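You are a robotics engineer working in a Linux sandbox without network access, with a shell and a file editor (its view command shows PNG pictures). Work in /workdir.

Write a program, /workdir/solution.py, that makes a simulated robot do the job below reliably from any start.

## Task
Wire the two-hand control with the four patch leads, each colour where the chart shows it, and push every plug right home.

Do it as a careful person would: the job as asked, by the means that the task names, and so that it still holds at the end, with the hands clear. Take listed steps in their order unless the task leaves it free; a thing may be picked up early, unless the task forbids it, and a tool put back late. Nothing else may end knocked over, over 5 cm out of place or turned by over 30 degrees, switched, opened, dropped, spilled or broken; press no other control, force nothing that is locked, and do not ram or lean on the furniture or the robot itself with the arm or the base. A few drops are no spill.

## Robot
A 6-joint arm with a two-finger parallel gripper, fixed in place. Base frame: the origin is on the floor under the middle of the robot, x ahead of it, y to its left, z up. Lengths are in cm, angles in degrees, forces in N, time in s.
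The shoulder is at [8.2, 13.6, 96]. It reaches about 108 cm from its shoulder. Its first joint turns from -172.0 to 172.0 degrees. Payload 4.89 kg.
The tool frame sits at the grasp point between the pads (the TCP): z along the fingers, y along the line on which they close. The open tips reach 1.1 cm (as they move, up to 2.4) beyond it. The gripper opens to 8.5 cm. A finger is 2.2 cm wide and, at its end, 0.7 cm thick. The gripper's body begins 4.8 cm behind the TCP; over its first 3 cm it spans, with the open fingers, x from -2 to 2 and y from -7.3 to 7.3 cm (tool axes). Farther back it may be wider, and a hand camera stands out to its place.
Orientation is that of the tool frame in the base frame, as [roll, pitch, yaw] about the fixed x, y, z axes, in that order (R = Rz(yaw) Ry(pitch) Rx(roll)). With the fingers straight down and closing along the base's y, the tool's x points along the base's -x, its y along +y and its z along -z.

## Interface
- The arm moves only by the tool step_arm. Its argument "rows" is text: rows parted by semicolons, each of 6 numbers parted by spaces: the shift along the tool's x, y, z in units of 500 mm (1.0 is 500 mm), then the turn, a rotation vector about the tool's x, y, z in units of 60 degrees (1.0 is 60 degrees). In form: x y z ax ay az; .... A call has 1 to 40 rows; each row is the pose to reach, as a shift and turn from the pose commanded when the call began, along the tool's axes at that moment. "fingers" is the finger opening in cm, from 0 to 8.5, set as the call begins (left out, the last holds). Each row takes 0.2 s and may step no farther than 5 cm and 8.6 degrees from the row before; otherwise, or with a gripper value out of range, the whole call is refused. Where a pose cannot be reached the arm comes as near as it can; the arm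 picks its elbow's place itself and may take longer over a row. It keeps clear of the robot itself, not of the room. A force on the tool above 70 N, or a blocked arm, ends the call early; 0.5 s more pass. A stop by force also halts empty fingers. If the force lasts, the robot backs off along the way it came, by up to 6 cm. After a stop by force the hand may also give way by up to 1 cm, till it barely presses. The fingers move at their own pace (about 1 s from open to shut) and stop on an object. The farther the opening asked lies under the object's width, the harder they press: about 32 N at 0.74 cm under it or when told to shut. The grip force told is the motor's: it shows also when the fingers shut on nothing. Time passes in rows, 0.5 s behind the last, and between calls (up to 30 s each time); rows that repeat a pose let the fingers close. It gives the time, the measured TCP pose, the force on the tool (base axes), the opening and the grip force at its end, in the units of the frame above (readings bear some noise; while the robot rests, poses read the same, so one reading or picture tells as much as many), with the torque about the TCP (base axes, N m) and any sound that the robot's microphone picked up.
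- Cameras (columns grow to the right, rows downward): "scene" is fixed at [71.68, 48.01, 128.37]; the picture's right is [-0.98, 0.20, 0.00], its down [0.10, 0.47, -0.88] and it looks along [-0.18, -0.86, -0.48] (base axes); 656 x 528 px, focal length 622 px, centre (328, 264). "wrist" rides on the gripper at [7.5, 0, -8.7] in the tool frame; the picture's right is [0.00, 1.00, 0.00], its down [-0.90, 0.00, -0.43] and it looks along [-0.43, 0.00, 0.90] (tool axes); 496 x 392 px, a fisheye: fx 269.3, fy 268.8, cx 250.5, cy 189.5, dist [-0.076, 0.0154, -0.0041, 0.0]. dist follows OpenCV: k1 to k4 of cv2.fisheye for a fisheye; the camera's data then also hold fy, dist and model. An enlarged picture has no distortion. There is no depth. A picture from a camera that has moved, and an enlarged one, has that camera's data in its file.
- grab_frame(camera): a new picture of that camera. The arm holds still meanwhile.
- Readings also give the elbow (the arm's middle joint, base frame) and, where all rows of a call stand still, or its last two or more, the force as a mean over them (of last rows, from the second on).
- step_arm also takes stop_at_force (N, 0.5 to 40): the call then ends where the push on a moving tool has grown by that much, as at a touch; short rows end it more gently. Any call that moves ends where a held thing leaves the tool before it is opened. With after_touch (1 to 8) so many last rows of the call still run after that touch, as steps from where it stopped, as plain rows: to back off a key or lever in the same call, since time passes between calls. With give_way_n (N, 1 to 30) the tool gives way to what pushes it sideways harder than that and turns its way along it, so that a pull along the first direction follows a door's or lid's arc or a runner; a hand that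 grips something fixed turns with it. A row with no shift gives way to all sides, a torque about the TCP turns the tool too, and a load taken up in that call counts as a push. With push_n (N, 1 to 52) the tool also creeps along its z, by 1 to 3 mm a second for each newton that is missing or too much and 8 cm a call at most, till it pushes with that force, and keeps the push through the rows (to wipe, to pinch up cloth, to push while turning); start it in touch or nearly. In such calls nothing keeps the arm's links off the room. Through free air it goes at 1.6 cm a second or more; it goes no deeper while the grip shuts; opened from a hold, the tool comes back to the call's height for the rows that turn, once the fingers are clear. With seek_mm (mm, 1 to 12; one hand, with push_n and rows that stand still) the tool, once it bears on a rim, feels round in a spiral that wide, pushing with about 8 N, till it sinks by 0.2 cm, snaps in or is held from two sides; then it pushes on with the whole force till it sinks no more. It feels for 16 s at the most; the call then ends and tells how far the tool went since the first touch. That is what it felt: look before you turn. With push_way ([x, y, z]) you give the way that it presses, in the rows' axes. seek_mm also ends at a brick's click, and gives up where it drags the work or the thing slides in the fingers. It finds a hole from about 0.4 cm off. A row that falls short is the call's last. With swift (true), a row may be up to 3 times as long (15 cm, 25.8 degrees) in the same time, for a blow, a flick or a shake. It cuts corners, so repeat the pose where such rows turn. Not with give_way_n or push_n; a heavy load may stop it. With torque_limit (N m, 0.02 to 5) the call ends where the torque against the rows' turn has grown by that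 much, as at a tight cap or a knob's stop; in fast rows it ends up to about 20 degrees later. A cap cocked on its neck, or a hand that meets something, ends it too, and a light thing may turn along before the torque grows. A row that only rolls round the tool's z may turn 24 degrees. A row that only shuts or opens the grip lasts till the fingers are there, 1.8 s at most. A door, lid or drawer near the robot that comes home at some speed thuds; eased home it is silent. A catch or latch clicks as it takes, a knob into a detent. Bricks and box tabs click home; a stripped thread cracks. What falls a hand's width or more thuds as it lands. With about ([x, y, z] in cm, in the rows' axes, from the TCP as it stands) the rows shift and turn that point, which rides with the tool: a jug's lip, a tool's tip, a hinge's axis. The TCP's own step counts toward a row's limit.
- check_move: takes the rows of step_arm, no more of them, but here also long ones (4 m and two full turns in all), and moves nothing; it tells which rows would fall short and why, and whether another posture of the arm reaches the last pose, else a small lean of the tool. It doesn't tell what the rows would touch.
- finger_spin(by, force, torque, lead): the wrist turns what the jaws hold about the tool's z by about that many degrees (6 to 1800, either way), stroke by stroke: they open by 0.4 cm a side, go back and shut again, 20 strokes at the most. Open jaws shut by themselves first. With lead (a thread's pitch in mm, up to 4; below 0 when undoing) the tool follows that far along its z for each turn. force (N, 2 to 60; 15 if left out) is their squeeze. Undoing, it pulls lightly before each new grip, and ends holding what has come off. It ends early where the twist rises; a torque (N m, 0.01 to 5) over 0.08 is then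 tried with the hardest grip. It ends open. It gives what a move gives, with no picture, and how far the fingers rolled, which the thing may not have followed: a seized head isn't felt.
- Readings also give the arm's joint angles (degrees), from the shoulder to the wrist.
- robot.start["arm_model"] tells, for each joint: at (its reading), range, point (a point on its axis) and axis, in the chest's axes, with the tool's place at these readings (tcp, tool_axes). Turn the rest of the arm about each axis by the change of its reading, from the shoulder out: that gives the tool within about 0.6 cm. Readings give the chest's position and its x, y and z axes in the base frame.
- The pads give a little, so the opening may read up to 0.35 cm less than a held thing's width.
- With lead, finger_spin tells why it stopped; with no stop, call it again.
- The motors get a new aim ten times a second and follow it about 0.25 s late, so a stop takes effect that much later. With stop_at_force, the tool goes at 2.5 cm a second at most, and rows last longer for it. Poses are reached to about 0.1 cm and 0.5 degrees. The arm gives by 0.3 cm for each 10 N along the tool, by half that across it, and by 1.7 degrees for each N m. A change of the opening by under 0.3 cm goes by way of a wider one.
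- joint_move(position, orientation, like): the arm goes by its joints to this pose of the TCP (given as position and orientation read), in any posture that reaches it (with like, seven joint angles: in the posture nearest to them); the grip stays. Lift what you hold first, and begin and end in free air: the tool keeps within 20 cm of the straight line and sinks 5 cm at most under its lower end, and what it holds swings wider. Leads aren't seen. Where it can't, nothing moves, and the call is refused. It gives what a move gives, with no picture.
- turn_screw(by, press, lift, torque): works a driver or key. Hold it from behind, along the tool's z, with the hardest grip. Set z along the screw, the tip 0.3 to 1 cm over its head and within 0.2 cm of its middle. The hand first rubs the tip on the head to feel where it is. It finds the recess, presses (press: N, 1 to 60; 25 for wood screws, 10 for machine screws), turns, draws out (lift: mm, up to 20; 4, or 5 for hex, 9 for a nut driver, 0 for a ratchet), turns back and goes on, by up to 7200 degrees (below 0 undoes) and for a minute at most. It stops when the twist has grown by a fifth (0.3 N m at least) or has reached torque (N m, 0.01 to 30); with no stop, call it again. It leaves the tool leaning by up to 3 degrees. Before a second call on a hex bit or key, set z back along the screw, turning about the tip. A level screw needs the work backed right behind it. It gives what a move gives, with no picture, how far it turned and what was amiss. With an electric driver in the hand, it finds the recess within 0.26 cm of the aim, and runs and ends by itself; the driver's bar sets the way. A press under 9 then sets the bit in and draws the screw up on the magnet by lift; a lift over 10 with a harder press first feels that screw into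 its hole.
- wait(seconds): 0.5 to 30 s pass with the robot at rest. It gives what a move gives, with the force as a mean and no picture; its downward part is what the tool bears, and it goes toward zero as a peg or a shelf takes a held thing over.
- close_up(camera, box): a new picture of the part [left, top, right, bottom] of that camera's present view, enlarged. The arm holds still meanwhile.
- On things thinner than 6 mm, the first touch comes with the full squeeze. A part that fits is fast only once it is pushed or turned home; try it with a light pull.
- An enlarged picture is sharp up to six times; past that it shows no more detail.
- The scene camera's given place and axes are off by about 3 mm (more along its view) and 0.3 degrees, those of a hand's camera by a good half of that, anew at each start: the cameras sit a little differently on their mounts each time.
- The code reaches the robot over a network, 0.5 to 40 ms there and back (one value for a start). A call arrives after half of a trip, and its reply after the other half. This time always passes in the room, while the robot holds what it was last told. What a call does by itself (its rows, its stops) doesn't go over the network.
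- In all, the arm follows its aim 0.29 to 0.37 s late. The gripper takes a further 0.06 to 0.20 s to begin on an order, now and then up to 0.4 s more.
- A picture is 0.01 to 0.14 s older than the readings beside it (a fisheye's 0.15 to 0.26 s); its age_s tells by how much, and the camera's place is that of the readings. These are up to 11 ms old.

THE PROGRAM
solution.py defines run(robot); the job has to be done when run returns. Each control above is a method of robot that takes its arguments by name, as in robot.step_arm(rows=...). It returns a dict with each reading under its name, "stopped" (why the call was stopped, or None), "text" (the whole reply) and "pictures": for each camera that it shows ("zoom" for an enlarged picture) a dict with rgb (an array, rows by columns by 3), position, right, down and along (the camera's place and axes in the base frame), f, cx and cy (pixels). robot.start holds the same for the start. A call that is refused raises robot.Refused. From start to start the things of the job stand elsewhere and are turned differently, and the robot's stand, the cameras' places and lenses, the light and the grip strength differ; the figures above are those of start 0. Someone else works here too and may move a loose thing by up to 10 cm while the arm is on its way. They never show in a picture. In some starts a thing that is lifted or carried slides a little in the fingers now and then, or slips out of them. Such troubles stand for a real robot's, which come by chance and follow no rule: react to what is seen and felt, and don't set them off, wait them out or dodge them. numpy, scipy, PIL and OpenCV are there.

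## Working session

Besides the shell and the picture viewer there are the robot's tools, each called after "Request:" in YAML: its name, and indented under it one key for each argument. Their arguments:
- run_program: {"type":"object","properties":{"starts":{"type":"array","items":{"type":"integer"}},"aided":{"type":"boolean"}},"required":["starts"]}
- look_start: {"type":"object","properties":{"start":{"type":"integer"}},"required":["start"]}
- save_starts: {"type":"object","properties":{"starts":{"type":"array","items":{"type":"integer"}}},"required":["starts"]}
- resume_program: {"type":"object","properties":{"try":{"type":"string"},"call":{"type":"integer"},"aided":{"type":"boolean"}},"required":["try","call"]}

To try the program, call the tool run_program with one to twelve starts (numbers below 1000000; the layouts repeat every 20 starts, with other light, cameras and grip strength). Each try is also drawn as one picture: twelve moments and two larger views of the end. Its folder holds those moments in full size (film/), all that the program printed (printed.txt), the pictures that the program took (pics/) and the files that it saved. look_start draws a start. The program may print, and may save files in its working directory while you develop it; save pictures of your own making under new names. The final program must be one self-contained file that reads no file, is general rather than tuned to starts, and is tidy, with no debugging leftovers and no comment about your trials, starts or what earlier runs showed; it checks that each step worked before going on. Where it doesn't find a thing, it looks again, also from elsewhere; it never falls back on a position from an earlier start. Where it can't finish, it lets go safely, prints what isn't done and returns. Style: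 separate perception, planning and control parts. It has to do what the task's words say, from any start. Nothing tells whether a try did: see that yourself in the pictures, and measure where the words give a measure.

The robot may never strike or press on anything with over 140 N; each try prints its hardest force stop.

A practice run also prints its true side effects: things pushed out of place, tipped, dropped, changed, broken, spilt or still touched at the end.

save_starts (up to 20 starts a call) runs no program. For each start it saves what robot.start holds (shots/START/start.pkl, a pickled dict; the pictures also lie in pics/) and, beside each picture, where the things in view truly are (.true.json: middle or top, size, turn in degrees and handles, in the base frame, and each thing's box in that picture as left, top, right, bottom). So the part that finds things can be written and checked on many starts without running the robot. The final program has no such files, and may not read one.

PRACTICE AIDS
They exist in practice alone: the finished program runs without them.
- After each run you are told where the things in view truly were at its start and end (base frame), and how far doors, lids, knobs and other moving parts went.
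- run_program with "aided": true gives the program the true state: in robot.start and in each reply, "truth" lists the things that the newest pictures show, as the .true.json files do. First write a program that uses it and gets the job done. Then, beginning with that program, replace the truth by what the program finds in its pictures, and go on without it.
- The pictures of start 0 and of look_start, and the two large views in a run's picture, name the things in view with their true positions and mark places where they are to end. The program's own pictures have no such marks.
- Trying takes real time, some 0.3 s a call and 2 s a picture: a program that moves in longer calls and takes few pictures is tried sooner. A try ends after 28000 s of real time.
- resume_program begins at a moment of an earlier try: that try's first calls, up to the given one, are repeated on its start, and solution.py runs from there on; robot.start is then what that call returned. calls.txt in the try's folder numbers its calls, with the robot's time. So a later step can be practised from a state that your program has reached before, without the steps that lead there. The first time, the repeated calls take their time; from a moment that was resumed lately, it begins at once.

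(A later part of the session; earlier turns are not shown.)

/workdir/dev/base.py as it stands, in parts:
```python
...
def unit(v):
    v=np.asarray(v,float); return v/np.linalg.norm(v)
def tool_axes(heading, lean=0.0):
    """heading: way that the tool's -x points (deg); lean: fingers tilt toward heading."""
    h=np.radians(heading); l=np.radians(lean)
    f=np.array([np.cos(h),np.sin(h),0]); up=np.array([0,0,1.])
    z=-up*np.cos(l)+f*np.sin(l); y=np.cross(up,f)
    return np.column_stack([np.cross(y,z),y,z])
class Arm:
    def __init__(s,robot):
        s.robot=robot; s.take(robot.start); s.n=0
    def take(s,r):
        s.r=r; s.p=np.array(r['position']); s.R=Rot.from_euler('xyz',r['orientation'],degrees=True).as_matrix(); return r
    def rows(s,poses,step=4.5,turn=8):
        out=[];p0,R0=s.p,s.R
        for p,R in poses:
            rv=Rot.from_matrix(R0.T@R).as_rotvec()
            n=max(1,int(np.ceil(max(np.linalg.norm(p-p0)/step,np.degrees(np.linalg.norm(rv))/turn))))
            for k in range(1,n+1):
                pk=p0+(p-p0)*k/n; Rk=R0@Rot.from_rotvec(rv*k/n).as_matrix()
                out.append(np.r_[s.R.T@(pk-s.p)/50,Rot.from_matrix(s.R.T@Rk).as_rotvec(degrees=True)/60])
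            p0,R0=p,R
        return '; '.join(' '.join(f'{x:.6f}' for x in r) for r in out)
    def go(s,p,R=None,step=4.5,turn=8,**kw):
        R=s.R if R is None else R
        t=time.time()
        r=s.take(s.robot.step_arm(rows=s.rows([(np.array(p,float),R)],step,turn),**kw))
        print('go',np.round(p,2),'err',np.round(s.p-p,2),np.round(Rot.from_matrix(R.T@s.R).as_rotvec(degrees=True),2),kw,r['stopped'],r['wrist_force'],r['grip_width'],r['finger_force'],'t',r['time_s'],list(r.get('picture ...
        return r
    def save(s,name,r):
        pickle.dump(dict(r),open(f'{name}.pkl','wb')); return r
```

```bash
cd /workdir; ls runs/002_start1 runs/002_start1/pics; cut -c1-600 runs/002_start1/printed.txt | grep -v "^\[{'name'"; cut -c1-150 runs/002_start1/calls.txt | head -8
```

```text
runs/002_start1:
calls.txt
film
film.png
front.pkl
frontz.pkl
m0.pkl
m0z.pkl
m1.pkl
m1z.pkl
m2.pkl
m2z.pkl
m3.pkl
m3z.pkl
over.pkl
overz.pkl
p.pkl
pics
printed.txt
pz.pkl
s.pkl
solution.py
sz.pkl

runs/002_start1/pics:
000_scene.json
000_scene.png
000_wrist.json
000_wrist.png
002_wrist.json
002_wrist.png
003_zoom.json
003_zoom.png
005_wrist.json
005_wrist.png
006_zoom.json
006_zoom.png
009_wrist.json
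009_wrist.png
010_zoom.json
010_zoom.png
012_wrist.json
012_wrist.png
013_zoom.json
013_zoom.png
015_wrist.json
015_wrist.png
016_zoom.json
016_zoom.png
018_wrist.json
018_wrist.png
019_zoom.json
019_zoom.png
022_wrist.json
022_wrist.png
023_zoom.json
023_zoom.png
024_scene.json
024_scene.png
025_zoom.json
025_zoom.png
go [ 45.54 -17.29 106.  ] err [-0.02  0.06  0.06] [0.07 0.2  0.1 ] {} None [-0.9, 0.6, -0.2] 8.51 0.0 t 1.9 [] 0.7
time_s: 1.9
position: [45.52, -17.23, 106.06]
orientation: [-179.9, -15.2, 134.9]
wrist_force: [-0.9, 0.6, -0.2]
ft_torque: [0.0, 0.0, -0.03]
grip_width: 8.51
finger_force: 0.0
joint angles: [-42.1, -1.5, 0.0, 101.0, 84.3, 89.3, 3.0]
elbow: [5.85, 1.39, 138.28]
joints allow a turn about the tool's z of: [170.0, -170.0]
chest position: [0.01, -0.02, 96.0]
chest axes: [[1.0, 0.0001, 0.0], [-0.0001, 1.0, 0.0], [0.0, 0.0, 1.0]]
{'stopped': None, 'time_s': 1.9, 'position': [45.52, -17.23, 106.06], 'orientation': [-179.9, -15.2, 134.9], 'wrist_force': [-0.9, 0.6, -0.2], 'ft_torque': [0.0, 0.0, -0.03], 'grip_width': 8.51, 'finger_force': 0.0, 'joint angles': [-42.1, -1.5, 0.0, 101.0, 84.3, 89.3, 3.0], 'elbow': [5.85, 1.39, 138.28], "joints allow a turn about the tool's z of": [170.0, -170.0], 'chest position': [0.01, -0.02, 96.0], 'chest axes': [[1.0, 0.0001, 0.0], [-0.0001, 1.0, 0.0], [0.0, 0.0, 1.0]], 'truth': [{'name': 'red patch lead', 'centre': [48.8, -14.5, 74.3], 'corners': [[43.6, -11.3, 74.2], [42.8, -16.3, 74.
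taken
['stopped', 'text', 'taken', 'truth', 'pictures']
1.46 times; it has an f, cx and cy of its own
{'position': array([ 41.94, -13.63, 116.37]), 'right': array([ 7.083e-01,  7.059e-01, -6.000e-04]), 'down': array([ 0.6945, -0.6967,  0.1797]), 'along': array([ 0.1263, -0.1277, -0.9837]), 'f': 394.2, 'cx': 254.2, 'cy': 397.0, 'age_s': 0.195, 'rgb': (496, 496, 3)}
go [ 49.08 -20.83  88.  ] err [ 0.07 -0.15 -0.2 ] [-0.03  0.2   0.19] {} None [0.1, -0.1, -0.5] 8.51 0.1 t 3.6 [] 0.6
{'position': array([ 41.98, -13.76,  93.38]), 'right': array([0.7088, 0.7054, 0.0013]), 'down': array([ 0.4944, -0.4981,  0.7124]), 'along': array([ 0.5032, -0.5043, -0.7018]), 'f': 236.8, 'cx': 248.9, 'cy': 309.6, 'age_s': 0.172, 'rgb': (496, 496, 3)}
go [ 63.79 -16.02  81.  ] err [0.09 0.   0.32] [-0.  -0.3  0. ] {} None [0.1, -0.2, 1.0] 8.51 0.1 t 5.2 [] 0.8
{'position': array([56.35, -8.47, 85.9 ]), 'right': array([ 7.070e-01,  7.073e-01, -2.000e-04]), 'down': array([ 0.4471, -0.4467,  0.7749]), 'along': array([ 0.548 , -0.5479, -0.632 ]), 'f': 664.0, 'cx': 249.3, 'cy': 329.6, 'age_s': 0.174, 'rgb': (496, 496, 3)}
go [ 57.28 -22.53  81.  ] err [ 0.04 -0.23  0.03] [-0.08  0.   -0.18] {} None [-0.1, 0.2, 0.5] 8.51 0.1 t 6.7 [] 0.6
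{'position': array([ 49.79, -15.24,  85.66]), 'right': array([ 7.051e-01,  7.091e-01, -5.000e-04]), 'down': array([ 0.4511, -0.448 ,  0.7719]), 'along': array([ 0.5472, -0.5444, -0.6358]), 'f': 664.0, 'cx': 249.3, 'cy': 329.6, 'age_s': 0.193, 'rgb': (496, 496, 3)}
go [ 50.78 -29.03  81.  ] err [-0.12  0.09 -0.05] [-0.08  0.   -0.18] {} None [0.1, -0.7, 0.5] 8.51 0.0 t 8.0 [] 0.7
{'position': array([ 43.12, -21.43,  85.65]), 'right': array([7.045e-01, 7.097e-01, 5.000e-04]), 'down': array([ 0.4509, -0.4481,  0.7718]), 'along': array([ 0.548 , -0.5435, -0.6358]), 'f': 664.0, 'cx': 249.3, 'cy': 329.6, 'age_s': 0.196, 'rgb': (496, 496, 3)}
go [ 44.27 -35.54  81.  ] err [-0.    0.34 -0.01] [ 0.03 -0.    0.27] {} None [0.8, 0.2, -0.6] 8.51 0.0 t 9.3 [] 0.5
{'position': array([ 36.78, -27.63,  85.61]), 'right': array([7.105e-01, 7.037e-01, 7.000e-04]), 'down': array([ 0.4467, -0.4517,  0.7723]), 'along': array([ 0.5438, -0.5483, -0.6353]), 'f': 664.0, 'cx': 249.3, 'cy': 329.6, 'age_s': 0.175, 'rgb': (496, 496, 3)}
go [ 60.7 -13.5  82.6] err [ 0.08 -0.39 -0.12] [-0.  -0.2 -0.2] {} None [0.3, -0.1, -0.7] 8.51 0.1 t 12.4 [] 1.1
{'position': array([ 53.25, -12.49,  91.09]), 'right': array([ 1.695e-01,  9.856e-01, -3.000e-04]), 'down': array([ 0.8876, -0.1526,  0.4344]), 'along': array([ 0.4281, -0.0739, -0.9007]), 'f': 1059.7, 'cx': 250.0, 'cy': 288.5, 'age_s': 0.182, 'rgb': (496, 496, 3)}
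1 1.9 s step_arm
2 1.9 s grab_frame
3 1.9 s close_up
4 3.6 s step_arm
5 3.6 s grab_frame
6 3.7 s close_up
7 5.2 s step_arm
8 5.2 s grab_frame
```

```bash
cd /workdir; cat > dev/mont.py <<'E'
import sys,cv2,numpy as np,os
def mont(out,ims,cols=4,labels=None,scale=1):
    ims=[cv2.resize(i,None,fx=scale,fy=scale,interpolation=cv2.INTER_AREA if scale<1 else cv2.INTER_CUBIC) for i in ims]
    H=max(i.shape[0] for i in ims);W=max(i.shape[1] for i in ims);cols=min(cols,len(ims))
    m=np.zeros((H*-(-len(ims)//cols),W*cols,3),np.uint8)
    for k,i in enumerate(ims):
        if i.ndim==2:i=np.dstack([i]*3)
        y,x=H*(k//cols),W*(k%cols);m[y:y+i.shape[0],x:x+i.shape[1]]=i
        if labels:cv2.putText(m,str(labels[k]),(x+4,y+16),0,0.5,(0,255,255),1)
    cv2.imwrite(out,m)
if __name__=='__main__':
    f=sys.argv[4:];mont(sys.argv[1],[cv2.imread(x) for x in f],int(sys.argv[2]),[os.path.basename(x) for x in f],float(sys.argv[3]))
E
cd runs/002_start1/pics; python3 /workdir/dev/mont.py /workdir/v/a.png 4 1 002_wrist.png 003_zoom.png 005_wrist.png 009_wrist.png 010_zoom.png 013_zoom.png 016_zoom.png 019_zoom.png 022_wrist.png 023_zoom.png; python3 /workdir/dev/mont.py /workdir/v/b.png 4 1 024_scene.png 025_zoom.png
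```

```text
(no output)
```

View /workdir/v/a.png

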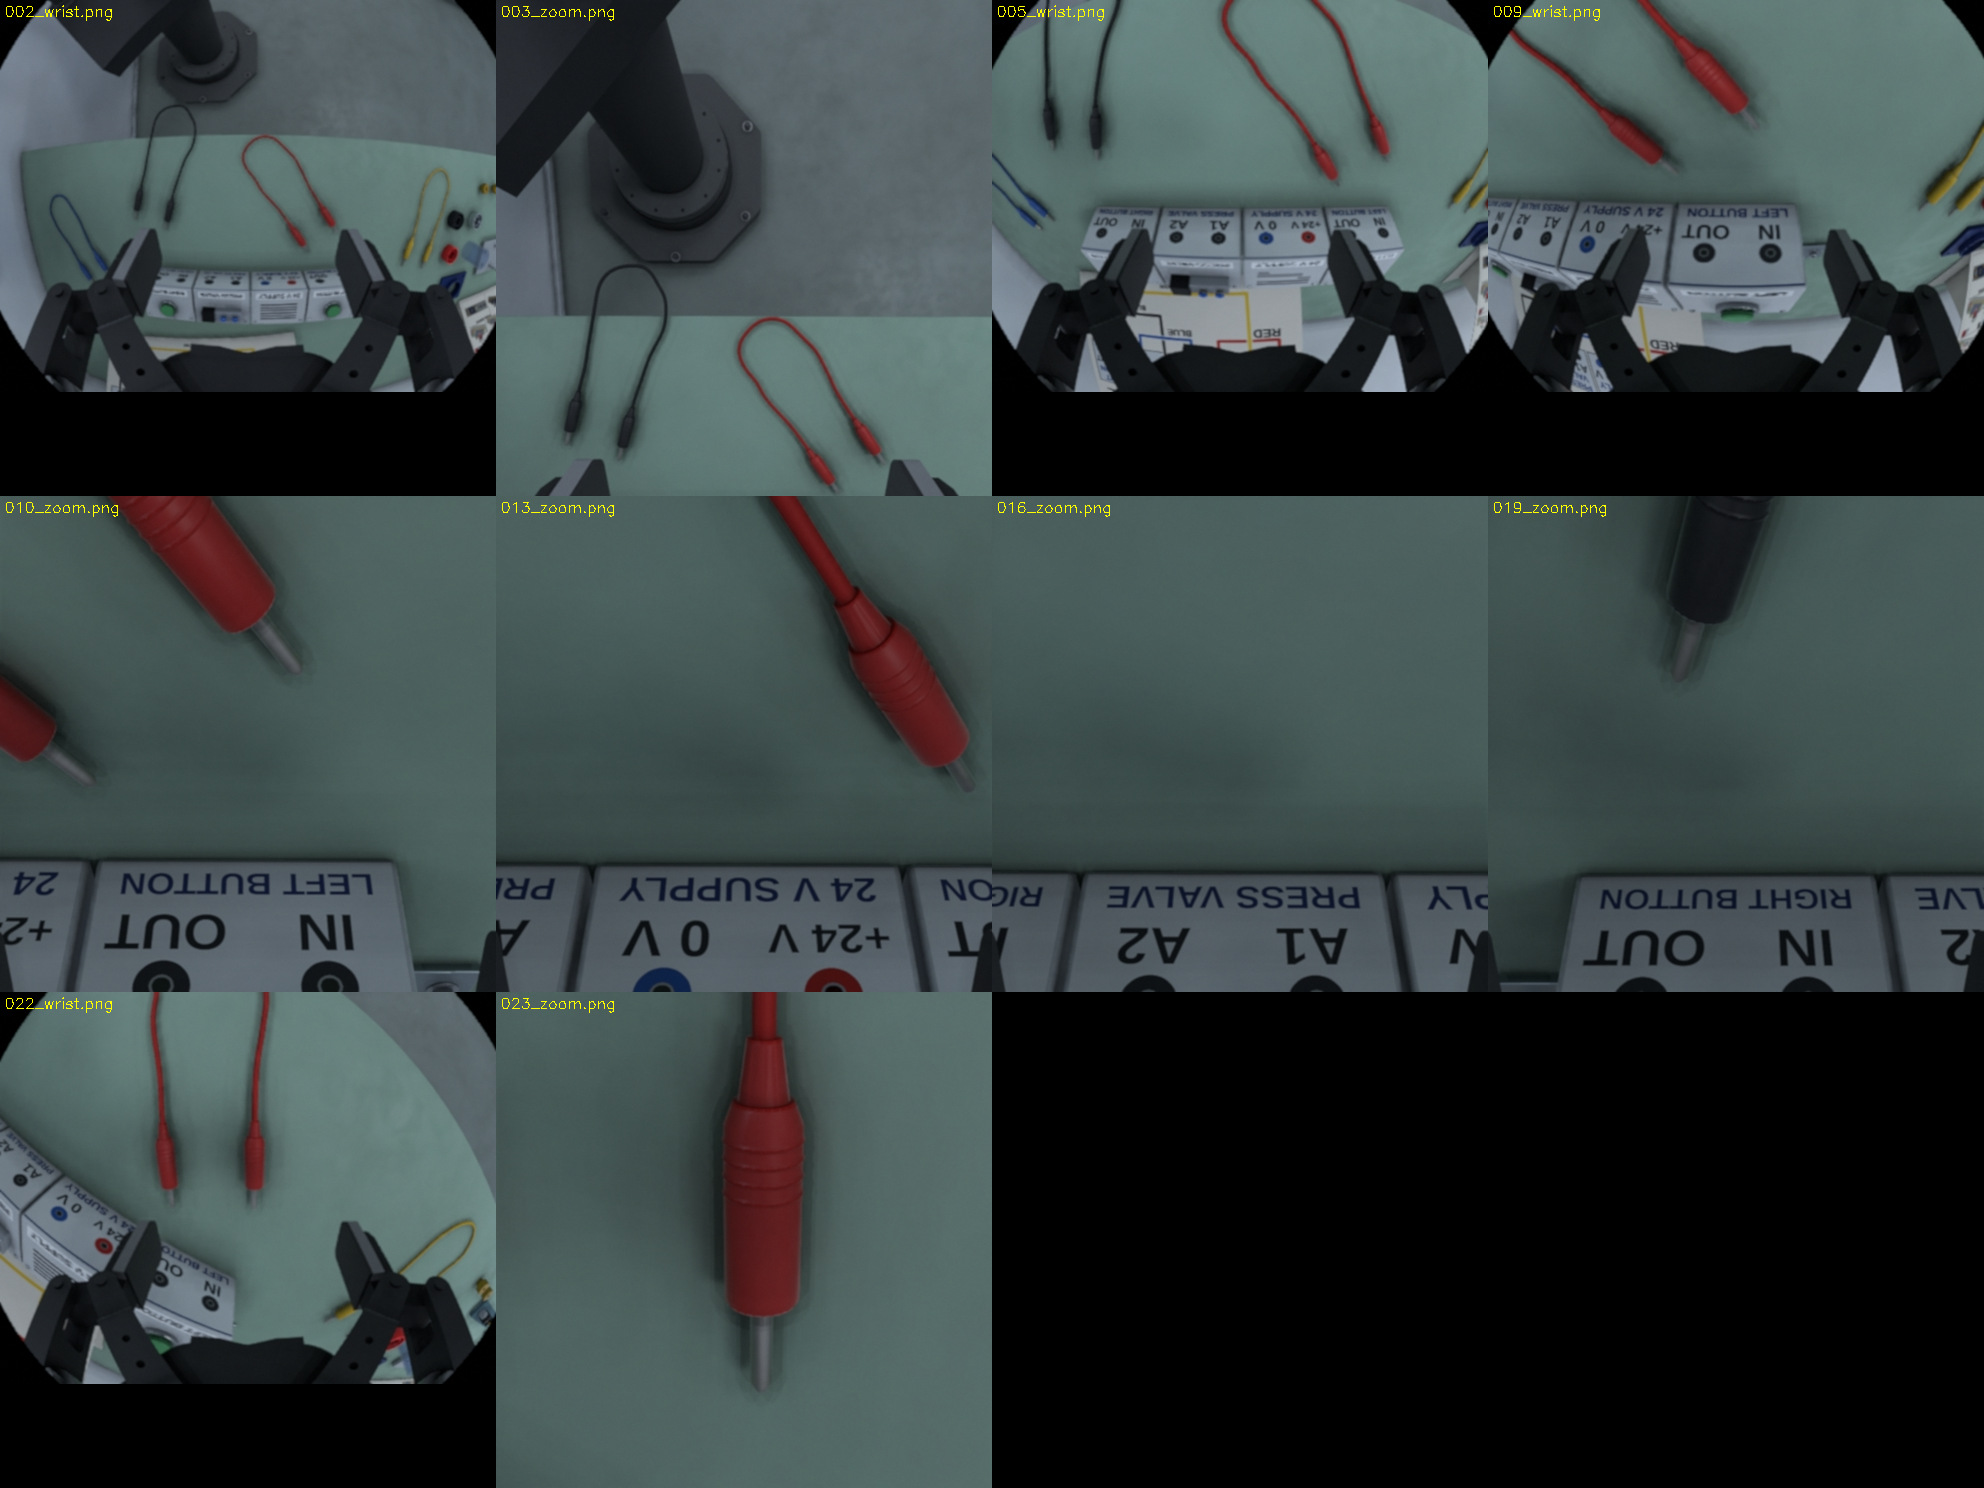

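View /workdir/v/b.png

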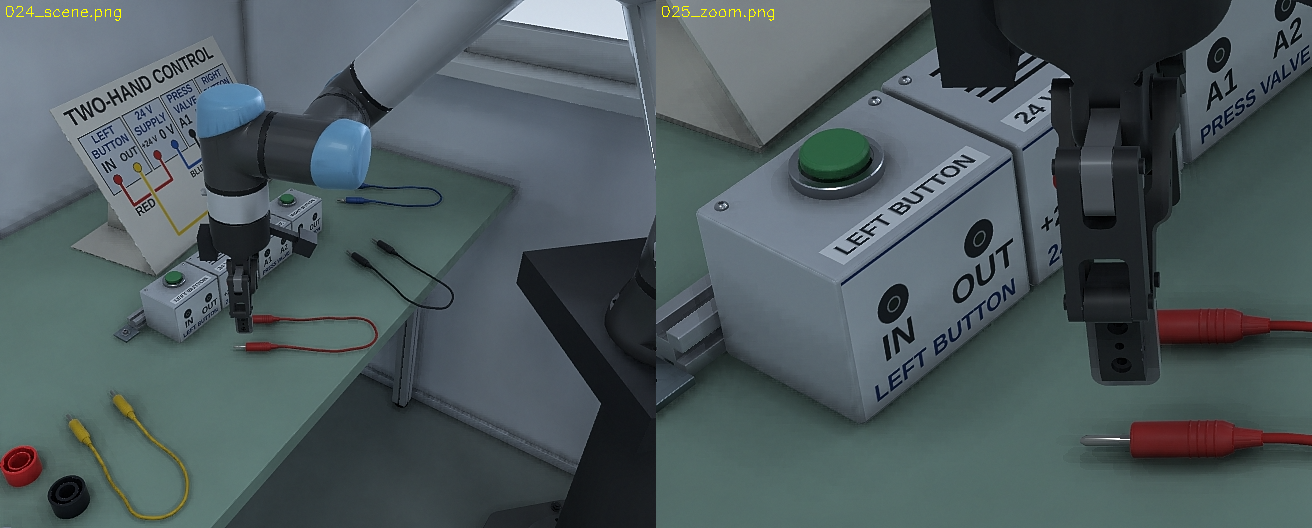

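```bash
cd /workdir; cat > dev/cam.py <<'E'
import numpy as np, cv2, json, pickle
class View:
    def __init__(s,p):
        s.rgb=np.asarray(p['rgb']); s.pos=np.array(p['position'],float)
        A=np.array([p['right'],p['down'],p['along']],float); U,_,Vt=np.linalg.svd(A); s.A=U@Vt
        s.f=np.array([p['f'],p.get('fy',p['f'])],float); s.c=np.array([p['cx'],p['cy']],float)
        s.k=np.array(p['dist']) if p.get('model')=='fisheye' else None
    def project(s,P):
        q=(np.asarray(P,float)-s.pos)@s.A.T
        if s.k is None: return q[...,:2]/np.maximum(q[...,2:],1e-6)*s.f+s.c
        r=np.linalg.norm(q[...,:2],axis=-1,keepdims=True)+1e-9; t=np.arctan2(r,q[...,2:]);t2=t*t
        return q[...,:2]/r*t*(1+t2*(s.k[0]+t2*(s.k[1]+t2*(s.k[2]+t2*s.k[3]))))*s.f+s.c
    def ray(s,px):
        m=(np.asarray(px,float)-s.c)/s.f
        if s.k is None: d=np.concatenate([m,np.ones(m.shape[:-1]+(1,))],-1)
        else:
            r=np.linalg.norm(m,axis=-1,keepdims=True)+1e-9;t=r.copy()
            for _ in range(20): t2=t*t;t=r/(1+t2*(s.k[0]+t2*(s.k[1]+t2*(s.k[2]+t2*s.k[3]))))
            d=np.concatenate([m/r*np.sin(t),np.cos(t)],-1)
        d=d@s.A; return d/np.linalg.norm(d,axis=-1,keepdims=True)
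    def plane(s,o,a,b,ra,rb,res):
        A=np.arange(ra[0],ra[1],res);B=np.arange(rb[0],rb[1],res)
        P=o+A[None,:,None]*a+B[:,None,None]*b
        px=s.project(P).astype(np.float32)
        return cv2.remap(s.rgb,px[...,0],px[...,1],cv2.INTER_CUBIC)
def load(path):
    if path.endswith('.pkl'): return View(list(pickle.load(open(path,'rb'))['pictures'].values())[0])
    p=json.load(open(path[:-4]+'.json')); p['rgb']=cv2.imread(path)[...,::-1].copy(); return View(p)
def grid(im,ra,rb,res,step=1):
    im=im.copy()
    for x in np.arange(np.ceil(ra[0]/step)*step,ra[1],step):
        X=int(round((x-ra[0])/res)); im[::3,min(X,im.shape[1]-1)]=(255,255,0); cv2.putText(im,f'{x:g}',(X+2,12),0,0.4,(255,255,255))
    for x in np.arange(np.ceil(rb[0]/step)*step,rb[1],step):
        X=int(round((x-rb[0])/res)); im[min(X,im.shape[0]-1),::3]=(255,255,0); cv2.putText(im,f'{x:g}',(2,X-2),0,0.4,(255,255,255))
    return im
E
cat > /tmp/a.py <<'E'
import sys; sys.path.insert(0,'dev')
from cam import *; from mont import mont
d='runs/002_start1/'
V=load(d+'pz.pkl'); h=np.radians(-10); a=np.array([np.cos(h),np.sin(h),0]); b=np.array([np.sin(h),-np.cos(h),0])
i1=grid(V.plane(np.array([60.7,-13.5,74.65]),a,b,(-5,5),(-1.5,1.5),.008),(-5,5),(-1.5,1.5),.008,.5)
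V=load(d+'sz.pkl')
i2=grid(V.plane(np.array([60.7,-13.5,74.65]),a,np.array([0,0,-1.]),(-5,5),(-1.5,1.5),.008),(-5,5),(-1.5,1.5),.008,.5)
u=np.array([1,-1,0])/2**.5; v=np.array([1,1,0])/2**.5; c=np.array([61.1,-32.85,74.0])
def tri(L):
    A=0;B=0
    for V,px in L:
        r=V.ray(px);M=np.eye(3)-np.outer(r,r);A=A+M;B=B+M@V.pos
    P=np.linalg.solve(A,B)-c; return P@u,P@v,P[2]
F=load(d+'front.pkl');M=load(d+'m0.pkl')
print(tri([(F,(1266-992,237.5)),(M,(1587-1488,244))]), tri([(F,(1383-992,232)),(M,(1770-1488,253))]))
for k in range(4):
    Z=load(d+f'm{k}z.pkl');r=Z.ray((248,[859,864,870,873][k]-496));P=Z.pos+r*(74-Z.pos[2])/r[2]-c;print(P@u)
ims=[i1,i2]
for n in ['front','m0','m1','m2']:
    ims.append(grid(load(d+n+'.pkl').plane(c-4.6*u,-v,np.array([0,0,-1.]),(-20,20),(-8,1),.032),(-20,20),(-8,1),.032,2))
mont('v/a.png',[i[...,::-1] for i in ims],1)
E
python3 /tmp/a.py
```

```text
(np.float64(-4.516330025113487), np.float64(2.330491352011729), np.float64(4.099011122738858)) (np.float64(-4.484658517795708), np.float64(15.951231627786125), np.float64(4.124113389334312))
-4.410331998572188
-4.499041568760279
-4.548250101526253
-4.52628896102135
```

View /workdir/v/a.png

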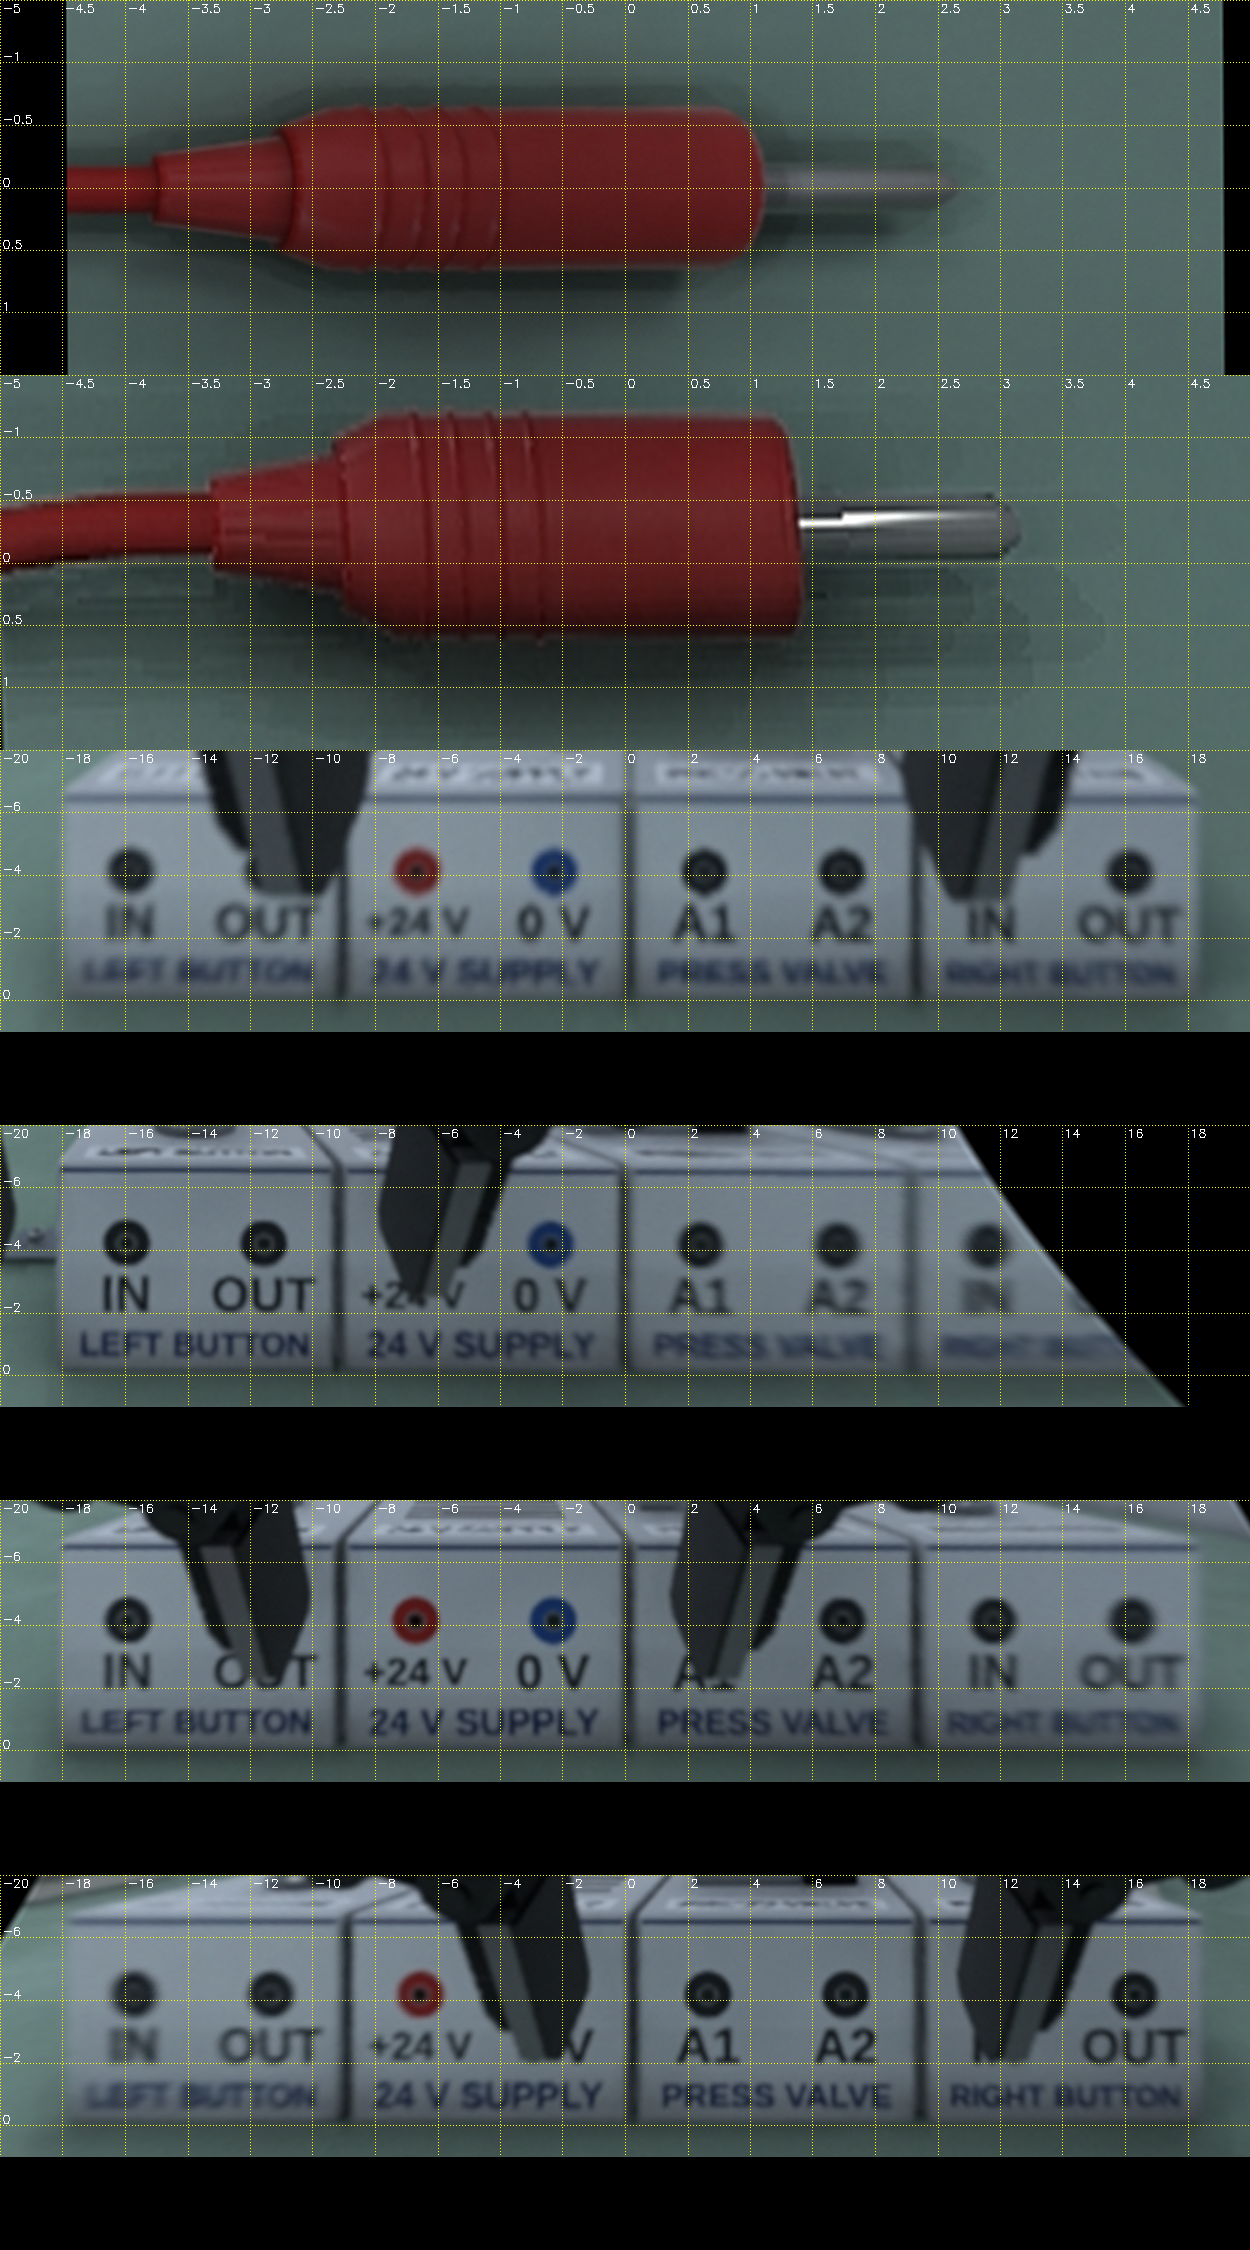

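```bash
cd /workdir; python3 - <<'E'
s=open('dev/base.py').read()
s=s.replace("s.robot=robot; s.take(robot.start); s.n=0","s.robot=robot; s.take(robot.start); s.sync()\n    def sync(s):\n        s.cp=s.p.copy(); s.cR=s.R.copy()")
s=s.replace("out=[];p0,R0=s.p,s.R","out=[];p0,R0=s.cp,s.cR").replace("s.R.T@(pk-s.p)/50,Rot.from_matrix(s.R.T@Rk)","s.cR.T@(pk-s.cp)/50,Rot.from_matrix(s.cR.T@Rk)")
s=s.replace("R=s.R if R is None else R","R=s.cR if R is None else R")
s=s.replace("        print('go'","        s.cp=np.array(p,float); s.cR=R\n        if r['stopped'] or 'push_n' in kw: s.sync(); print(r['text'])\n        print('go'").replace("list(r.get('pictures',{})),","r['ft_torque'],{k:v for k,v in r.items() if 'sound' in k or 'hear' in k},")
s+='''
def plugs(r,c):
    return [(t['centre'],t['yaw'],t['tilt'],t['foot_top_z']) for t in r['truth'] if t['name']==c+' plug']
'''
open('dev/base.py','w').write(s)
E
cat dev/base.py > solution.py; cat >> solution.py <<'E'
def run(robot):
    a=Arm(robot)
    u=unit([1,-1,0]); v=unit([1,1,0]); z=np.array([0,0,1.])
    c=np.array([61.1,-32.85,74.0])
    p=np.array([60.7,-13.5,74.0]); d=np.array([np.cos(np.radians(-10)),np.sin(np.radians(-10)),0])
    g=p-1.1*d
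    a.go(g+8*z+5*v,tool_axes(-10,0),fingers=0)
    for i in range(3):
        r=robot.wait(seconds=0.5); print(r['position'],r['orientation'],r['wrist_force'])
    a.save('shut',robot.grab_frame(camera='wrist'))
    a.save('shutz',robot.close_up(camera='wrist',box=[190,170,310,290]))
    a.go(g+3.5*z+5*v)
    a.go(g+1.5*z+5*v,step=0.1,stop_at_force=3)
    a.go(g+6*z,tool_axes(-10,0),fingers=3.0)
    a.go(g+2.55*z)
    a.save('open',robot.close_up(camera='wrist',box=[190,170,310,290]))
    a.go(a.cp,fingers=0)
    r=a.save('grip',robot.close_up(camera='wrist',box=[190,170,310,290])); print(plugs(r,'red'))
    a.go(g+7*z)
    r=a.save('held',robot.close_up(camera='wrist',box=[190,170,310,290])); print(plugs(r,'red'))
    s=c-4.5*u+16*v+4.2*z
    t=s+1.9*z-3.8*u
    a.go(t-1.0*u,tool_axes(-45,0))
    robot.wait(seconds=0.5)
    r=a.save('pre',robot.close_up(camera='wrist',box=[190,190,310,310])); print(plugs(r,'red'))
    a.save('sz',robot.close_up(camera='scene',box=[130,260,240,348]))
    for k in np.arange(-0.4,3.0,0.2):
        r=a.go(t+k*u)
        print('   k',round(k,2),'meas',round((a.p-t)@u,2),'F',round(np.dot(r['wrist_force'],u),1))
        if np.linalg.norm(r['wrist_force'])>35: break
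    r=a.save('in',robot.close_up(camera='wrist',box=[190,190,310,310])); print(plugs(r,'red'))
    a.save('sz',robot.close_up(camera='scene',box=[130,260,240,348]))
    a.go(a.p)
    a.go(a.cp,fingers=3)
    a.go(a.cp+5*z)
    r=a.save('after',robot.grab_frame(camera='wrist')); print(plugs(r,'red'))
    a.save('sz',robot.close_up(camera='scene',box=[130,260,240,348]))
    a.save('s',robot.grab_frame(camera='scene'))
E
```

```text
(no output)
```

Request:
run_program:
  starts: [1]
  aided: true

```text
start 1: the program ran to its end; ended at 36 s after 44 calls; force stops 0; side effects: none; picture: runs/003_start1/film.png
truly, at the start (base frame, cm): red patch lead middle [48.8, -14.5, 74.3]; red plug middle [60.7, -13.5, 74.6], turned -100.0 degrees; red plug middle [59.7, -19.4, 74.6], turned -100.0 degrees; yellow patch lead middle [75.1, 5.0, 74.3]; yellow plug middle [83.7, -3.2, 74.6], turned -148.0 degrees; yellow plug middle [78.6, -6.3, 74.6], turned -148.0 degrees; black patch lead middle [32.9, -23.5, 74.2]; black plug middle [40.9, -32.3, 74.6], turned -152.0 degrees; black plug middle [35.7, -35.0, 74.6], turned -152.0 degrees; blue patch lead middle [25.9, -51.3, 74.3]; blue plug middle [37.8, -51.3, 74.6], turned -105.0 degrees; blue plug middle [36.3, -57.1, 74.6], turned -105.0 degrees; right hand button middle [51.3, -42.6, 81.6], slid to -0.0 (shut 0.0, open 0.4); left hand button middle [70.9, -23.1, 81.6], slid to -0.0 (shut 0.0, open 0.4)
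truly, at the end (base frame, cm): red patch lead middle [58.1, -10.1, 75.4]; red plug middle [68.7, -17.8, 78.2], turned -135.0 degrees; red plug middle [60.2, -21.3, 74.7], turned -146.0 degrees; yellow patch lead middle [75.1, 5.0, 74.3]; yellow plug middle [83.7, -3.2, 74.6], turned -148.0 degrees; yellow plug middle [78.6, -6.3, 74.6], turned -148.0 degrees; black patch lead middle [32.9, -23.5, 74.2]; black plug middle [40.9, -32.3, 74.6], turned -152.0 degrees; black plug middle [35.7, -35.0, 74.6], turned -152.0 degrees; blue patch lead middle [25.9, -51.3, 74.3]; blue plug middle [37.8, -51.3, 74.6], turned -105.0 degrees; blue plug middle [36.3, -57.1, 74.6], turned -105.0 degrees; left hand button middle [70.9, -23.1, 81.6], slid to -0.0 (shut 0.0, open 0.4); red workpiece middle [89.1, 2.1, 75.2], turned -135.0 degrees; right hand button middle [51.3, -42.6, 81.6], slid to -0.0 (shut 0.0, open 0.4); black workpiece middle [83.1, 7.4, 75.2], turned -135.0 degrees
truly, parts that move: right hand button slides from 0 (shut) to 4 (open) mm: -0 at the start, -0 to -0 on the way, -0 at the end; left hand button slides from 0 (shut) to 4 (open) mm: -0 at the start, -0 to -0 on the way, -0 at the end
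e [-0.9, 2.1, -3.1] 1.29 26.2 t 22.5 [0.12, 0.09, 0.03] {} 1.0
   k 0.6 meas 0.44 F -2.1
go [ 67.11 -16.23  80.1 ] err [-0.13  0.11 -0.06] [-0.2  0.2  0. ] {} None [-0.4, 2.7, -3.4] 1.29 27.3 t 23.4 [0.1, 0.09, 0.04] {} 1.1
   k 0.8 meas 0.63 F -2.2
go [ 67.25 -16.37  80.1 ] err [-0.15  0.13 -0.07] [-0.2 -0.   0. ] {} None [-0.7, 4.6, 0.4] 1.29 27.3 t 24.3 [0.05, 0.01, 0.07] {} 0.7
   k 1.0 meas 0.8 F -3.7
go [ 67.39 -16.52  80.1 ] err [-0.13  0.16 -0.05] [-0.2  0.1  0. ] {} None [-0.5, 3.1, -1.8] 1.29 26.8 t 25.1 [0.06, 0.06, 0.11] {} 0.7
   k 1.2 meas 1.0 F -2.5
go [ 67.53 -16.66  80.1 ] err [-0.14  0.14 -0.04] [-0.2  0.1  0. ] {} None [-0.2, 3.6, -2.2] 1.29 26.7 t 26.0 [0.14, 0.06, 0.07] {} 0.7
   k 1.4 meas 1.2 F -2.7
go [ 67.68 -16.8   80.1 ] err [-0.19  0.17 -0.06] [-0.2  0.2  0. ] {} None [-1.9, 5.8, -0.8] 1.29 26.7 t 26.9 [0.12, 0.07, 0.1] {} 0.9
   k 1.6 meas 1.35 F -5.4
go [ 67.82 -16.94  80.1 ] err [-0.23  0.24 -0.04] [-0.1  0.3  0.1] {} None [-5.1, 5.4, -0.7] 1.29 26.2 t 27.8 [0.09, 0.11, 0.02] {} 0.9
   k 1.8 meas 1.47 F -7.4
go [ 67.96 -17.08  80.1 ] err [-0.21  0.24 -0.07] [-0.2  0.4  0. ] {} None [-4.7, 6.7, -0.4] 1.29 27.3 t 28.6 [0.12, 0.1, 0.08] {} 0.7
   k 2.0 meas 1.68 F -8.1
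go [ 68.1  -17.22  80.1 ] err [-0.21  0.2  -0.05] [-0.2  0.4  0. ] {} None [-4.8, 7.0, -1.1] 1.29 26.7 t 29.5 [0.12, 0.13, 0.06] {'heard': 'snap'} 0.8
   k 2.2 meas 1.91 F -8.3
go [ 68.24 -17.36  80.1 ] err [-0.32  0.32 -0.04] [-0.1  0.5  0. ] {} None [-10.2, 11.2, 0.4] 1.29 26.6 t 30.4 [0.14, 0.07, 0.0] {} 0.7
   k 2.4 meas 1.94 F -15.1
go [ 68.38 -17.51  80.1 ] err [-0.45  0.46 -0.04] [-0.1  0.6  0. ] {} None [-13.7, 15.4, 4.0] 1.29 27.0 t 31.3 [0.11, 0.13, 0.01] {} 0.6
   k 2.6 meas 1.96 F -20.6
go [ 68.52 -17.65  80.1 ] err [-0.58  0.6  -0.04] [-0.1  0.8  0. ] {} None [-17.2, 14.5, 3.6] 1.29 26.6 t 32.1 [0.18, 0.17, -0.05] {} 0.6
   k 2.8 meas 1.96 F -22.4
[([68.7, -17.7, 78.2], -135.0, 89, [77.5, 78.9]), ([60.2, -21.3, 74.7], -146.0, 90, [73.9, 75.4])]
go [ 67.94 -17.05  80.06] err [-0.03  0.   -0.04] [-0.3  0.1  0. ] {} None [1.3, 3.4, -1.0] 1.29 27.0 t 33.1 [0.12, 0.01, 0.06] {} 0.9
go [ 67.94 -17.05  80.06] err [-0.03  0.01 -0.04] [-0.3  0.1 -0.1] {'fingers': 3} None [0.1, 0.8, -0.1] 3.05 0.0 t 34.8 [0.0, 0.02, 0.01] {} 0.9
go [ 67.94 -17.05  85.06] err [-0.11 -0.07 -0.09] [ 0.1 -0.2  0.4] {} None [-0.2, 0.4, -0.4] 3.05 0.0 t 35.9 [-0.03, 0.01, -0.01] {} 0.4
[([68.7, -17.8, 78.2], -135.0, 90, [77.5, 78.9]), ([60.2, -21.3, 74.7], -146.0, 90, [73.9, 75.4])]
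```

```bash
cd /workdir; head -44 runs/003_start1/printed.txt | grep -v "chest\|elbow\|joint"; cd runs/003_start1/pics; python3 /workdir/dev/mont.py /workdir/v/a.png 4 0.7 $(ls *.png | tail -n +3)
```

```text
go [63.15 -9.77 82.  ] err [-0.01 -0.1   0.01] [ 0.1  0.2 -0.2] {'fingers': 0} None [-0.9, 0.6, -0.3] 0.0 22.1 t 2.7 [-0.01, 0.0, -0.03] {} 1.2
[63.15, -9.93, 82.02] [-180.0, 0.0, 170.2] [-0.2, -0.6, 0.9]
[63.15, -9.93, 82.02] [-180.0, 0.0, 170.2] [0.1, -0.3, 0.1]
[63.15, -9.93, 82.02] [-180.0, 0.0, 170.2] [0.4, 0.1, -0.3]
go [63.15 -9.77 77.5 ] err [ 0.09 -0.2   0.17] [ 0.   0.1 -0.2] {} None [-0.2, 0.1, 0.2] 0.0 21.3 t 6.7 [0.03, -0.02, -0.02] {} 0.4
time_s: 10.0
position: [63.2, -9.84, 76.38]
orientation: [-180.0, -0.1, 170.2]
wrist_force: [-0.8, -0.1, 0.1]
ft_torque: [-0.02, 0.0, 0.02]
grip_width: 0.0
finger_force: 22.0
stopped in row 14: the force on the tool changed by as much as was asked; the commanded pose now lies on the row's line, as far along as the tool got
go [63.15 -9.77 75.5 ] err [ 0.05 -0.07  0.88] [ 0.   0.1 -0.2] {'stop_at_force': 3} stopped in row 14: the force on the tool changed by as much as was asked; the commanded pose now lies on the row's line, as far along as the tool got [-0.8, -0.1, 0.1] 0.0 22.0 t 10.0 [-0.02, 0.0, 0.02] {} 1.3
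go [ 59.62 -13.31  80.  ] err [ 0.   -0.1  -0.05] [-0.1 -0.   0.3] {'fingers': 3.0} None [-0.7, -0.5, 0.4] 3.02 0.1 t 11.1 [0.02, -0.01, 0.02] {} 0.5
go [ 59.62 -13.31  76.55] err [ 0.04 -0.1  -0.07] [-0.   0.1  0.3] {} None [-0.1, 0.1, 0.1] 3.02 0.1 t 11.9 [0.01, 0.01, 0.04] {} 0.7
go [ 59.62 -13.31  76.55] err [ 0.04 -0.1  -0.07] [-0.   0.1  0.3] {'fingers': 0} None [0.7, -1.6, 0.1] 1.29 27.1 t 13.4 [0.0, 0.0, -0.03] {} 1.2
[([60.7, -13.6, 74.7], -100.0, 90, [74.0, 75.3]), ([59.7, -19.4, 74.6], -100.0, 90, [74.0, 75.3])]
go [ 59.62 -13.31  81.  ] err [-0.06 -0.08 -0.01] [-0.   0.1  0.3] {} None [0.7, -0.5, -0.4] 1.29 26.9 t 14.3 [0.03, 0.03, -0.01] {} 0.8
[([60.6, -13.6, 79.2], -100.0, 90, [78.5, 79.8]), ([59.6, -19.6, 74.6], -100.0, 90, [73.8, 75.4])]
go [ 65.84 -14.96  80.1 ] err [-0.05  0.09 -0.07] [-0.1 -0.3  0.2] {} None [-0.9, -0.1, -0.2] 1.29 27.1 t 16.1 [-0.03, 0.0, -0.02] {} 2.2
[([66.5, -15.6, 78.2], -135.0, 90, [77.6, 78.9]), ([60.1, -20.7, 74.7], -137.0, 90, [73.9, 75.4])]
go [ 66.26 -15.38  80.1 ] err [-0.06  0.04 -0.05] [-0.1 -0.3  0.2] {} None [0.3, 0.1, 0.1] 1.29 26.6 t 18.0 [0.04, -0.01, 0.0] {} 0.8
   k -0.4 meas -0.48 F 0.1
go [ 66.4  -15.53  80.1 ] err [-0.05 -0.02 -0.06] [-0.1 -0.3  0.2] {} None [-0.4, 0.4, 0.2] 1.29 26.3 t 18.9 [0.01, 0.0, -0.06] {} 0.9
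   k -0.2 meas -0.22 F -0.6
go [ 66.54 -15.67  80.1 ] err [-0.06  0.01  0.04] [-0.1 -0.4  0.2] {} None [-0.2, 0.3, 0.5] 1.29 26.4 t 19.8 [0.0, 0.04, -0.01] {} 0.9
   k 0.0 meas -0.05 F -0.4
go [ 66.69 -15.81  80.1 ] err [-0.09  0.04  0.01] [-0.1 -0.3  0.2] {} None [0.5, -0.1, -0.7] 1.29 27.0 t 20.7 [0.02, -0.01, 0.02] {} 1.0
   k 0.2 meas 0.11 F 0.4
go [ 66.83 -15.95  80.1 ] err [-0.04  0.08 -0.02] [-0.1 -0.3  0.2] {} None [0.8, -0.5, 0.7] 1.29 26.6 t 21.5 [-0.01, 0.0, 0.04] {} 0.8
   k 0.4 meas 0.32 F 0.9
go [ 66.97 -16.09  80.1 ] err [-0.09  0.13 -0.04] [-0.2 -0.1  0.1] {} None [-0.9, 2.1, -3.1] 1.29 26.2 t 22.5 [0.12, 0.09, 0.03] {} 1.0
   k 0.6 meas 0.44 F -2.1
go [ 67.11 -16.23  80.1 ] err [-0.13  0.11 -0.06] [-0.2  0.2  0. ] {} None [-0.4, 2.7, -3.4] 1.29 27.3 t 23.4 [0.1, 0.09, 0.04] {} 1.1
   k 0.8 meas 0.63 F -2.2
go [ 67.25 -16.37  80.1 ] err [-0.15  0.13 -0.07] [-0.2 -0.   0. ] {} None [-0.7, 4.6, 0.4] 1.29 27.3 t 24.3 [0.05, 0.01, 0.07] {} 0.7
   k 1.0 meas 0.8 F -3.7
go [ 67.39 -16.52  80.1 ] err [-0.13  0.16 -0.05] [-0.2  0.1  0. ] {} None [-0.5, 3.1, -1.8] 1.29 26.8 t 25.1 [0.06, 0.06, 0.11] {} 0.7
```

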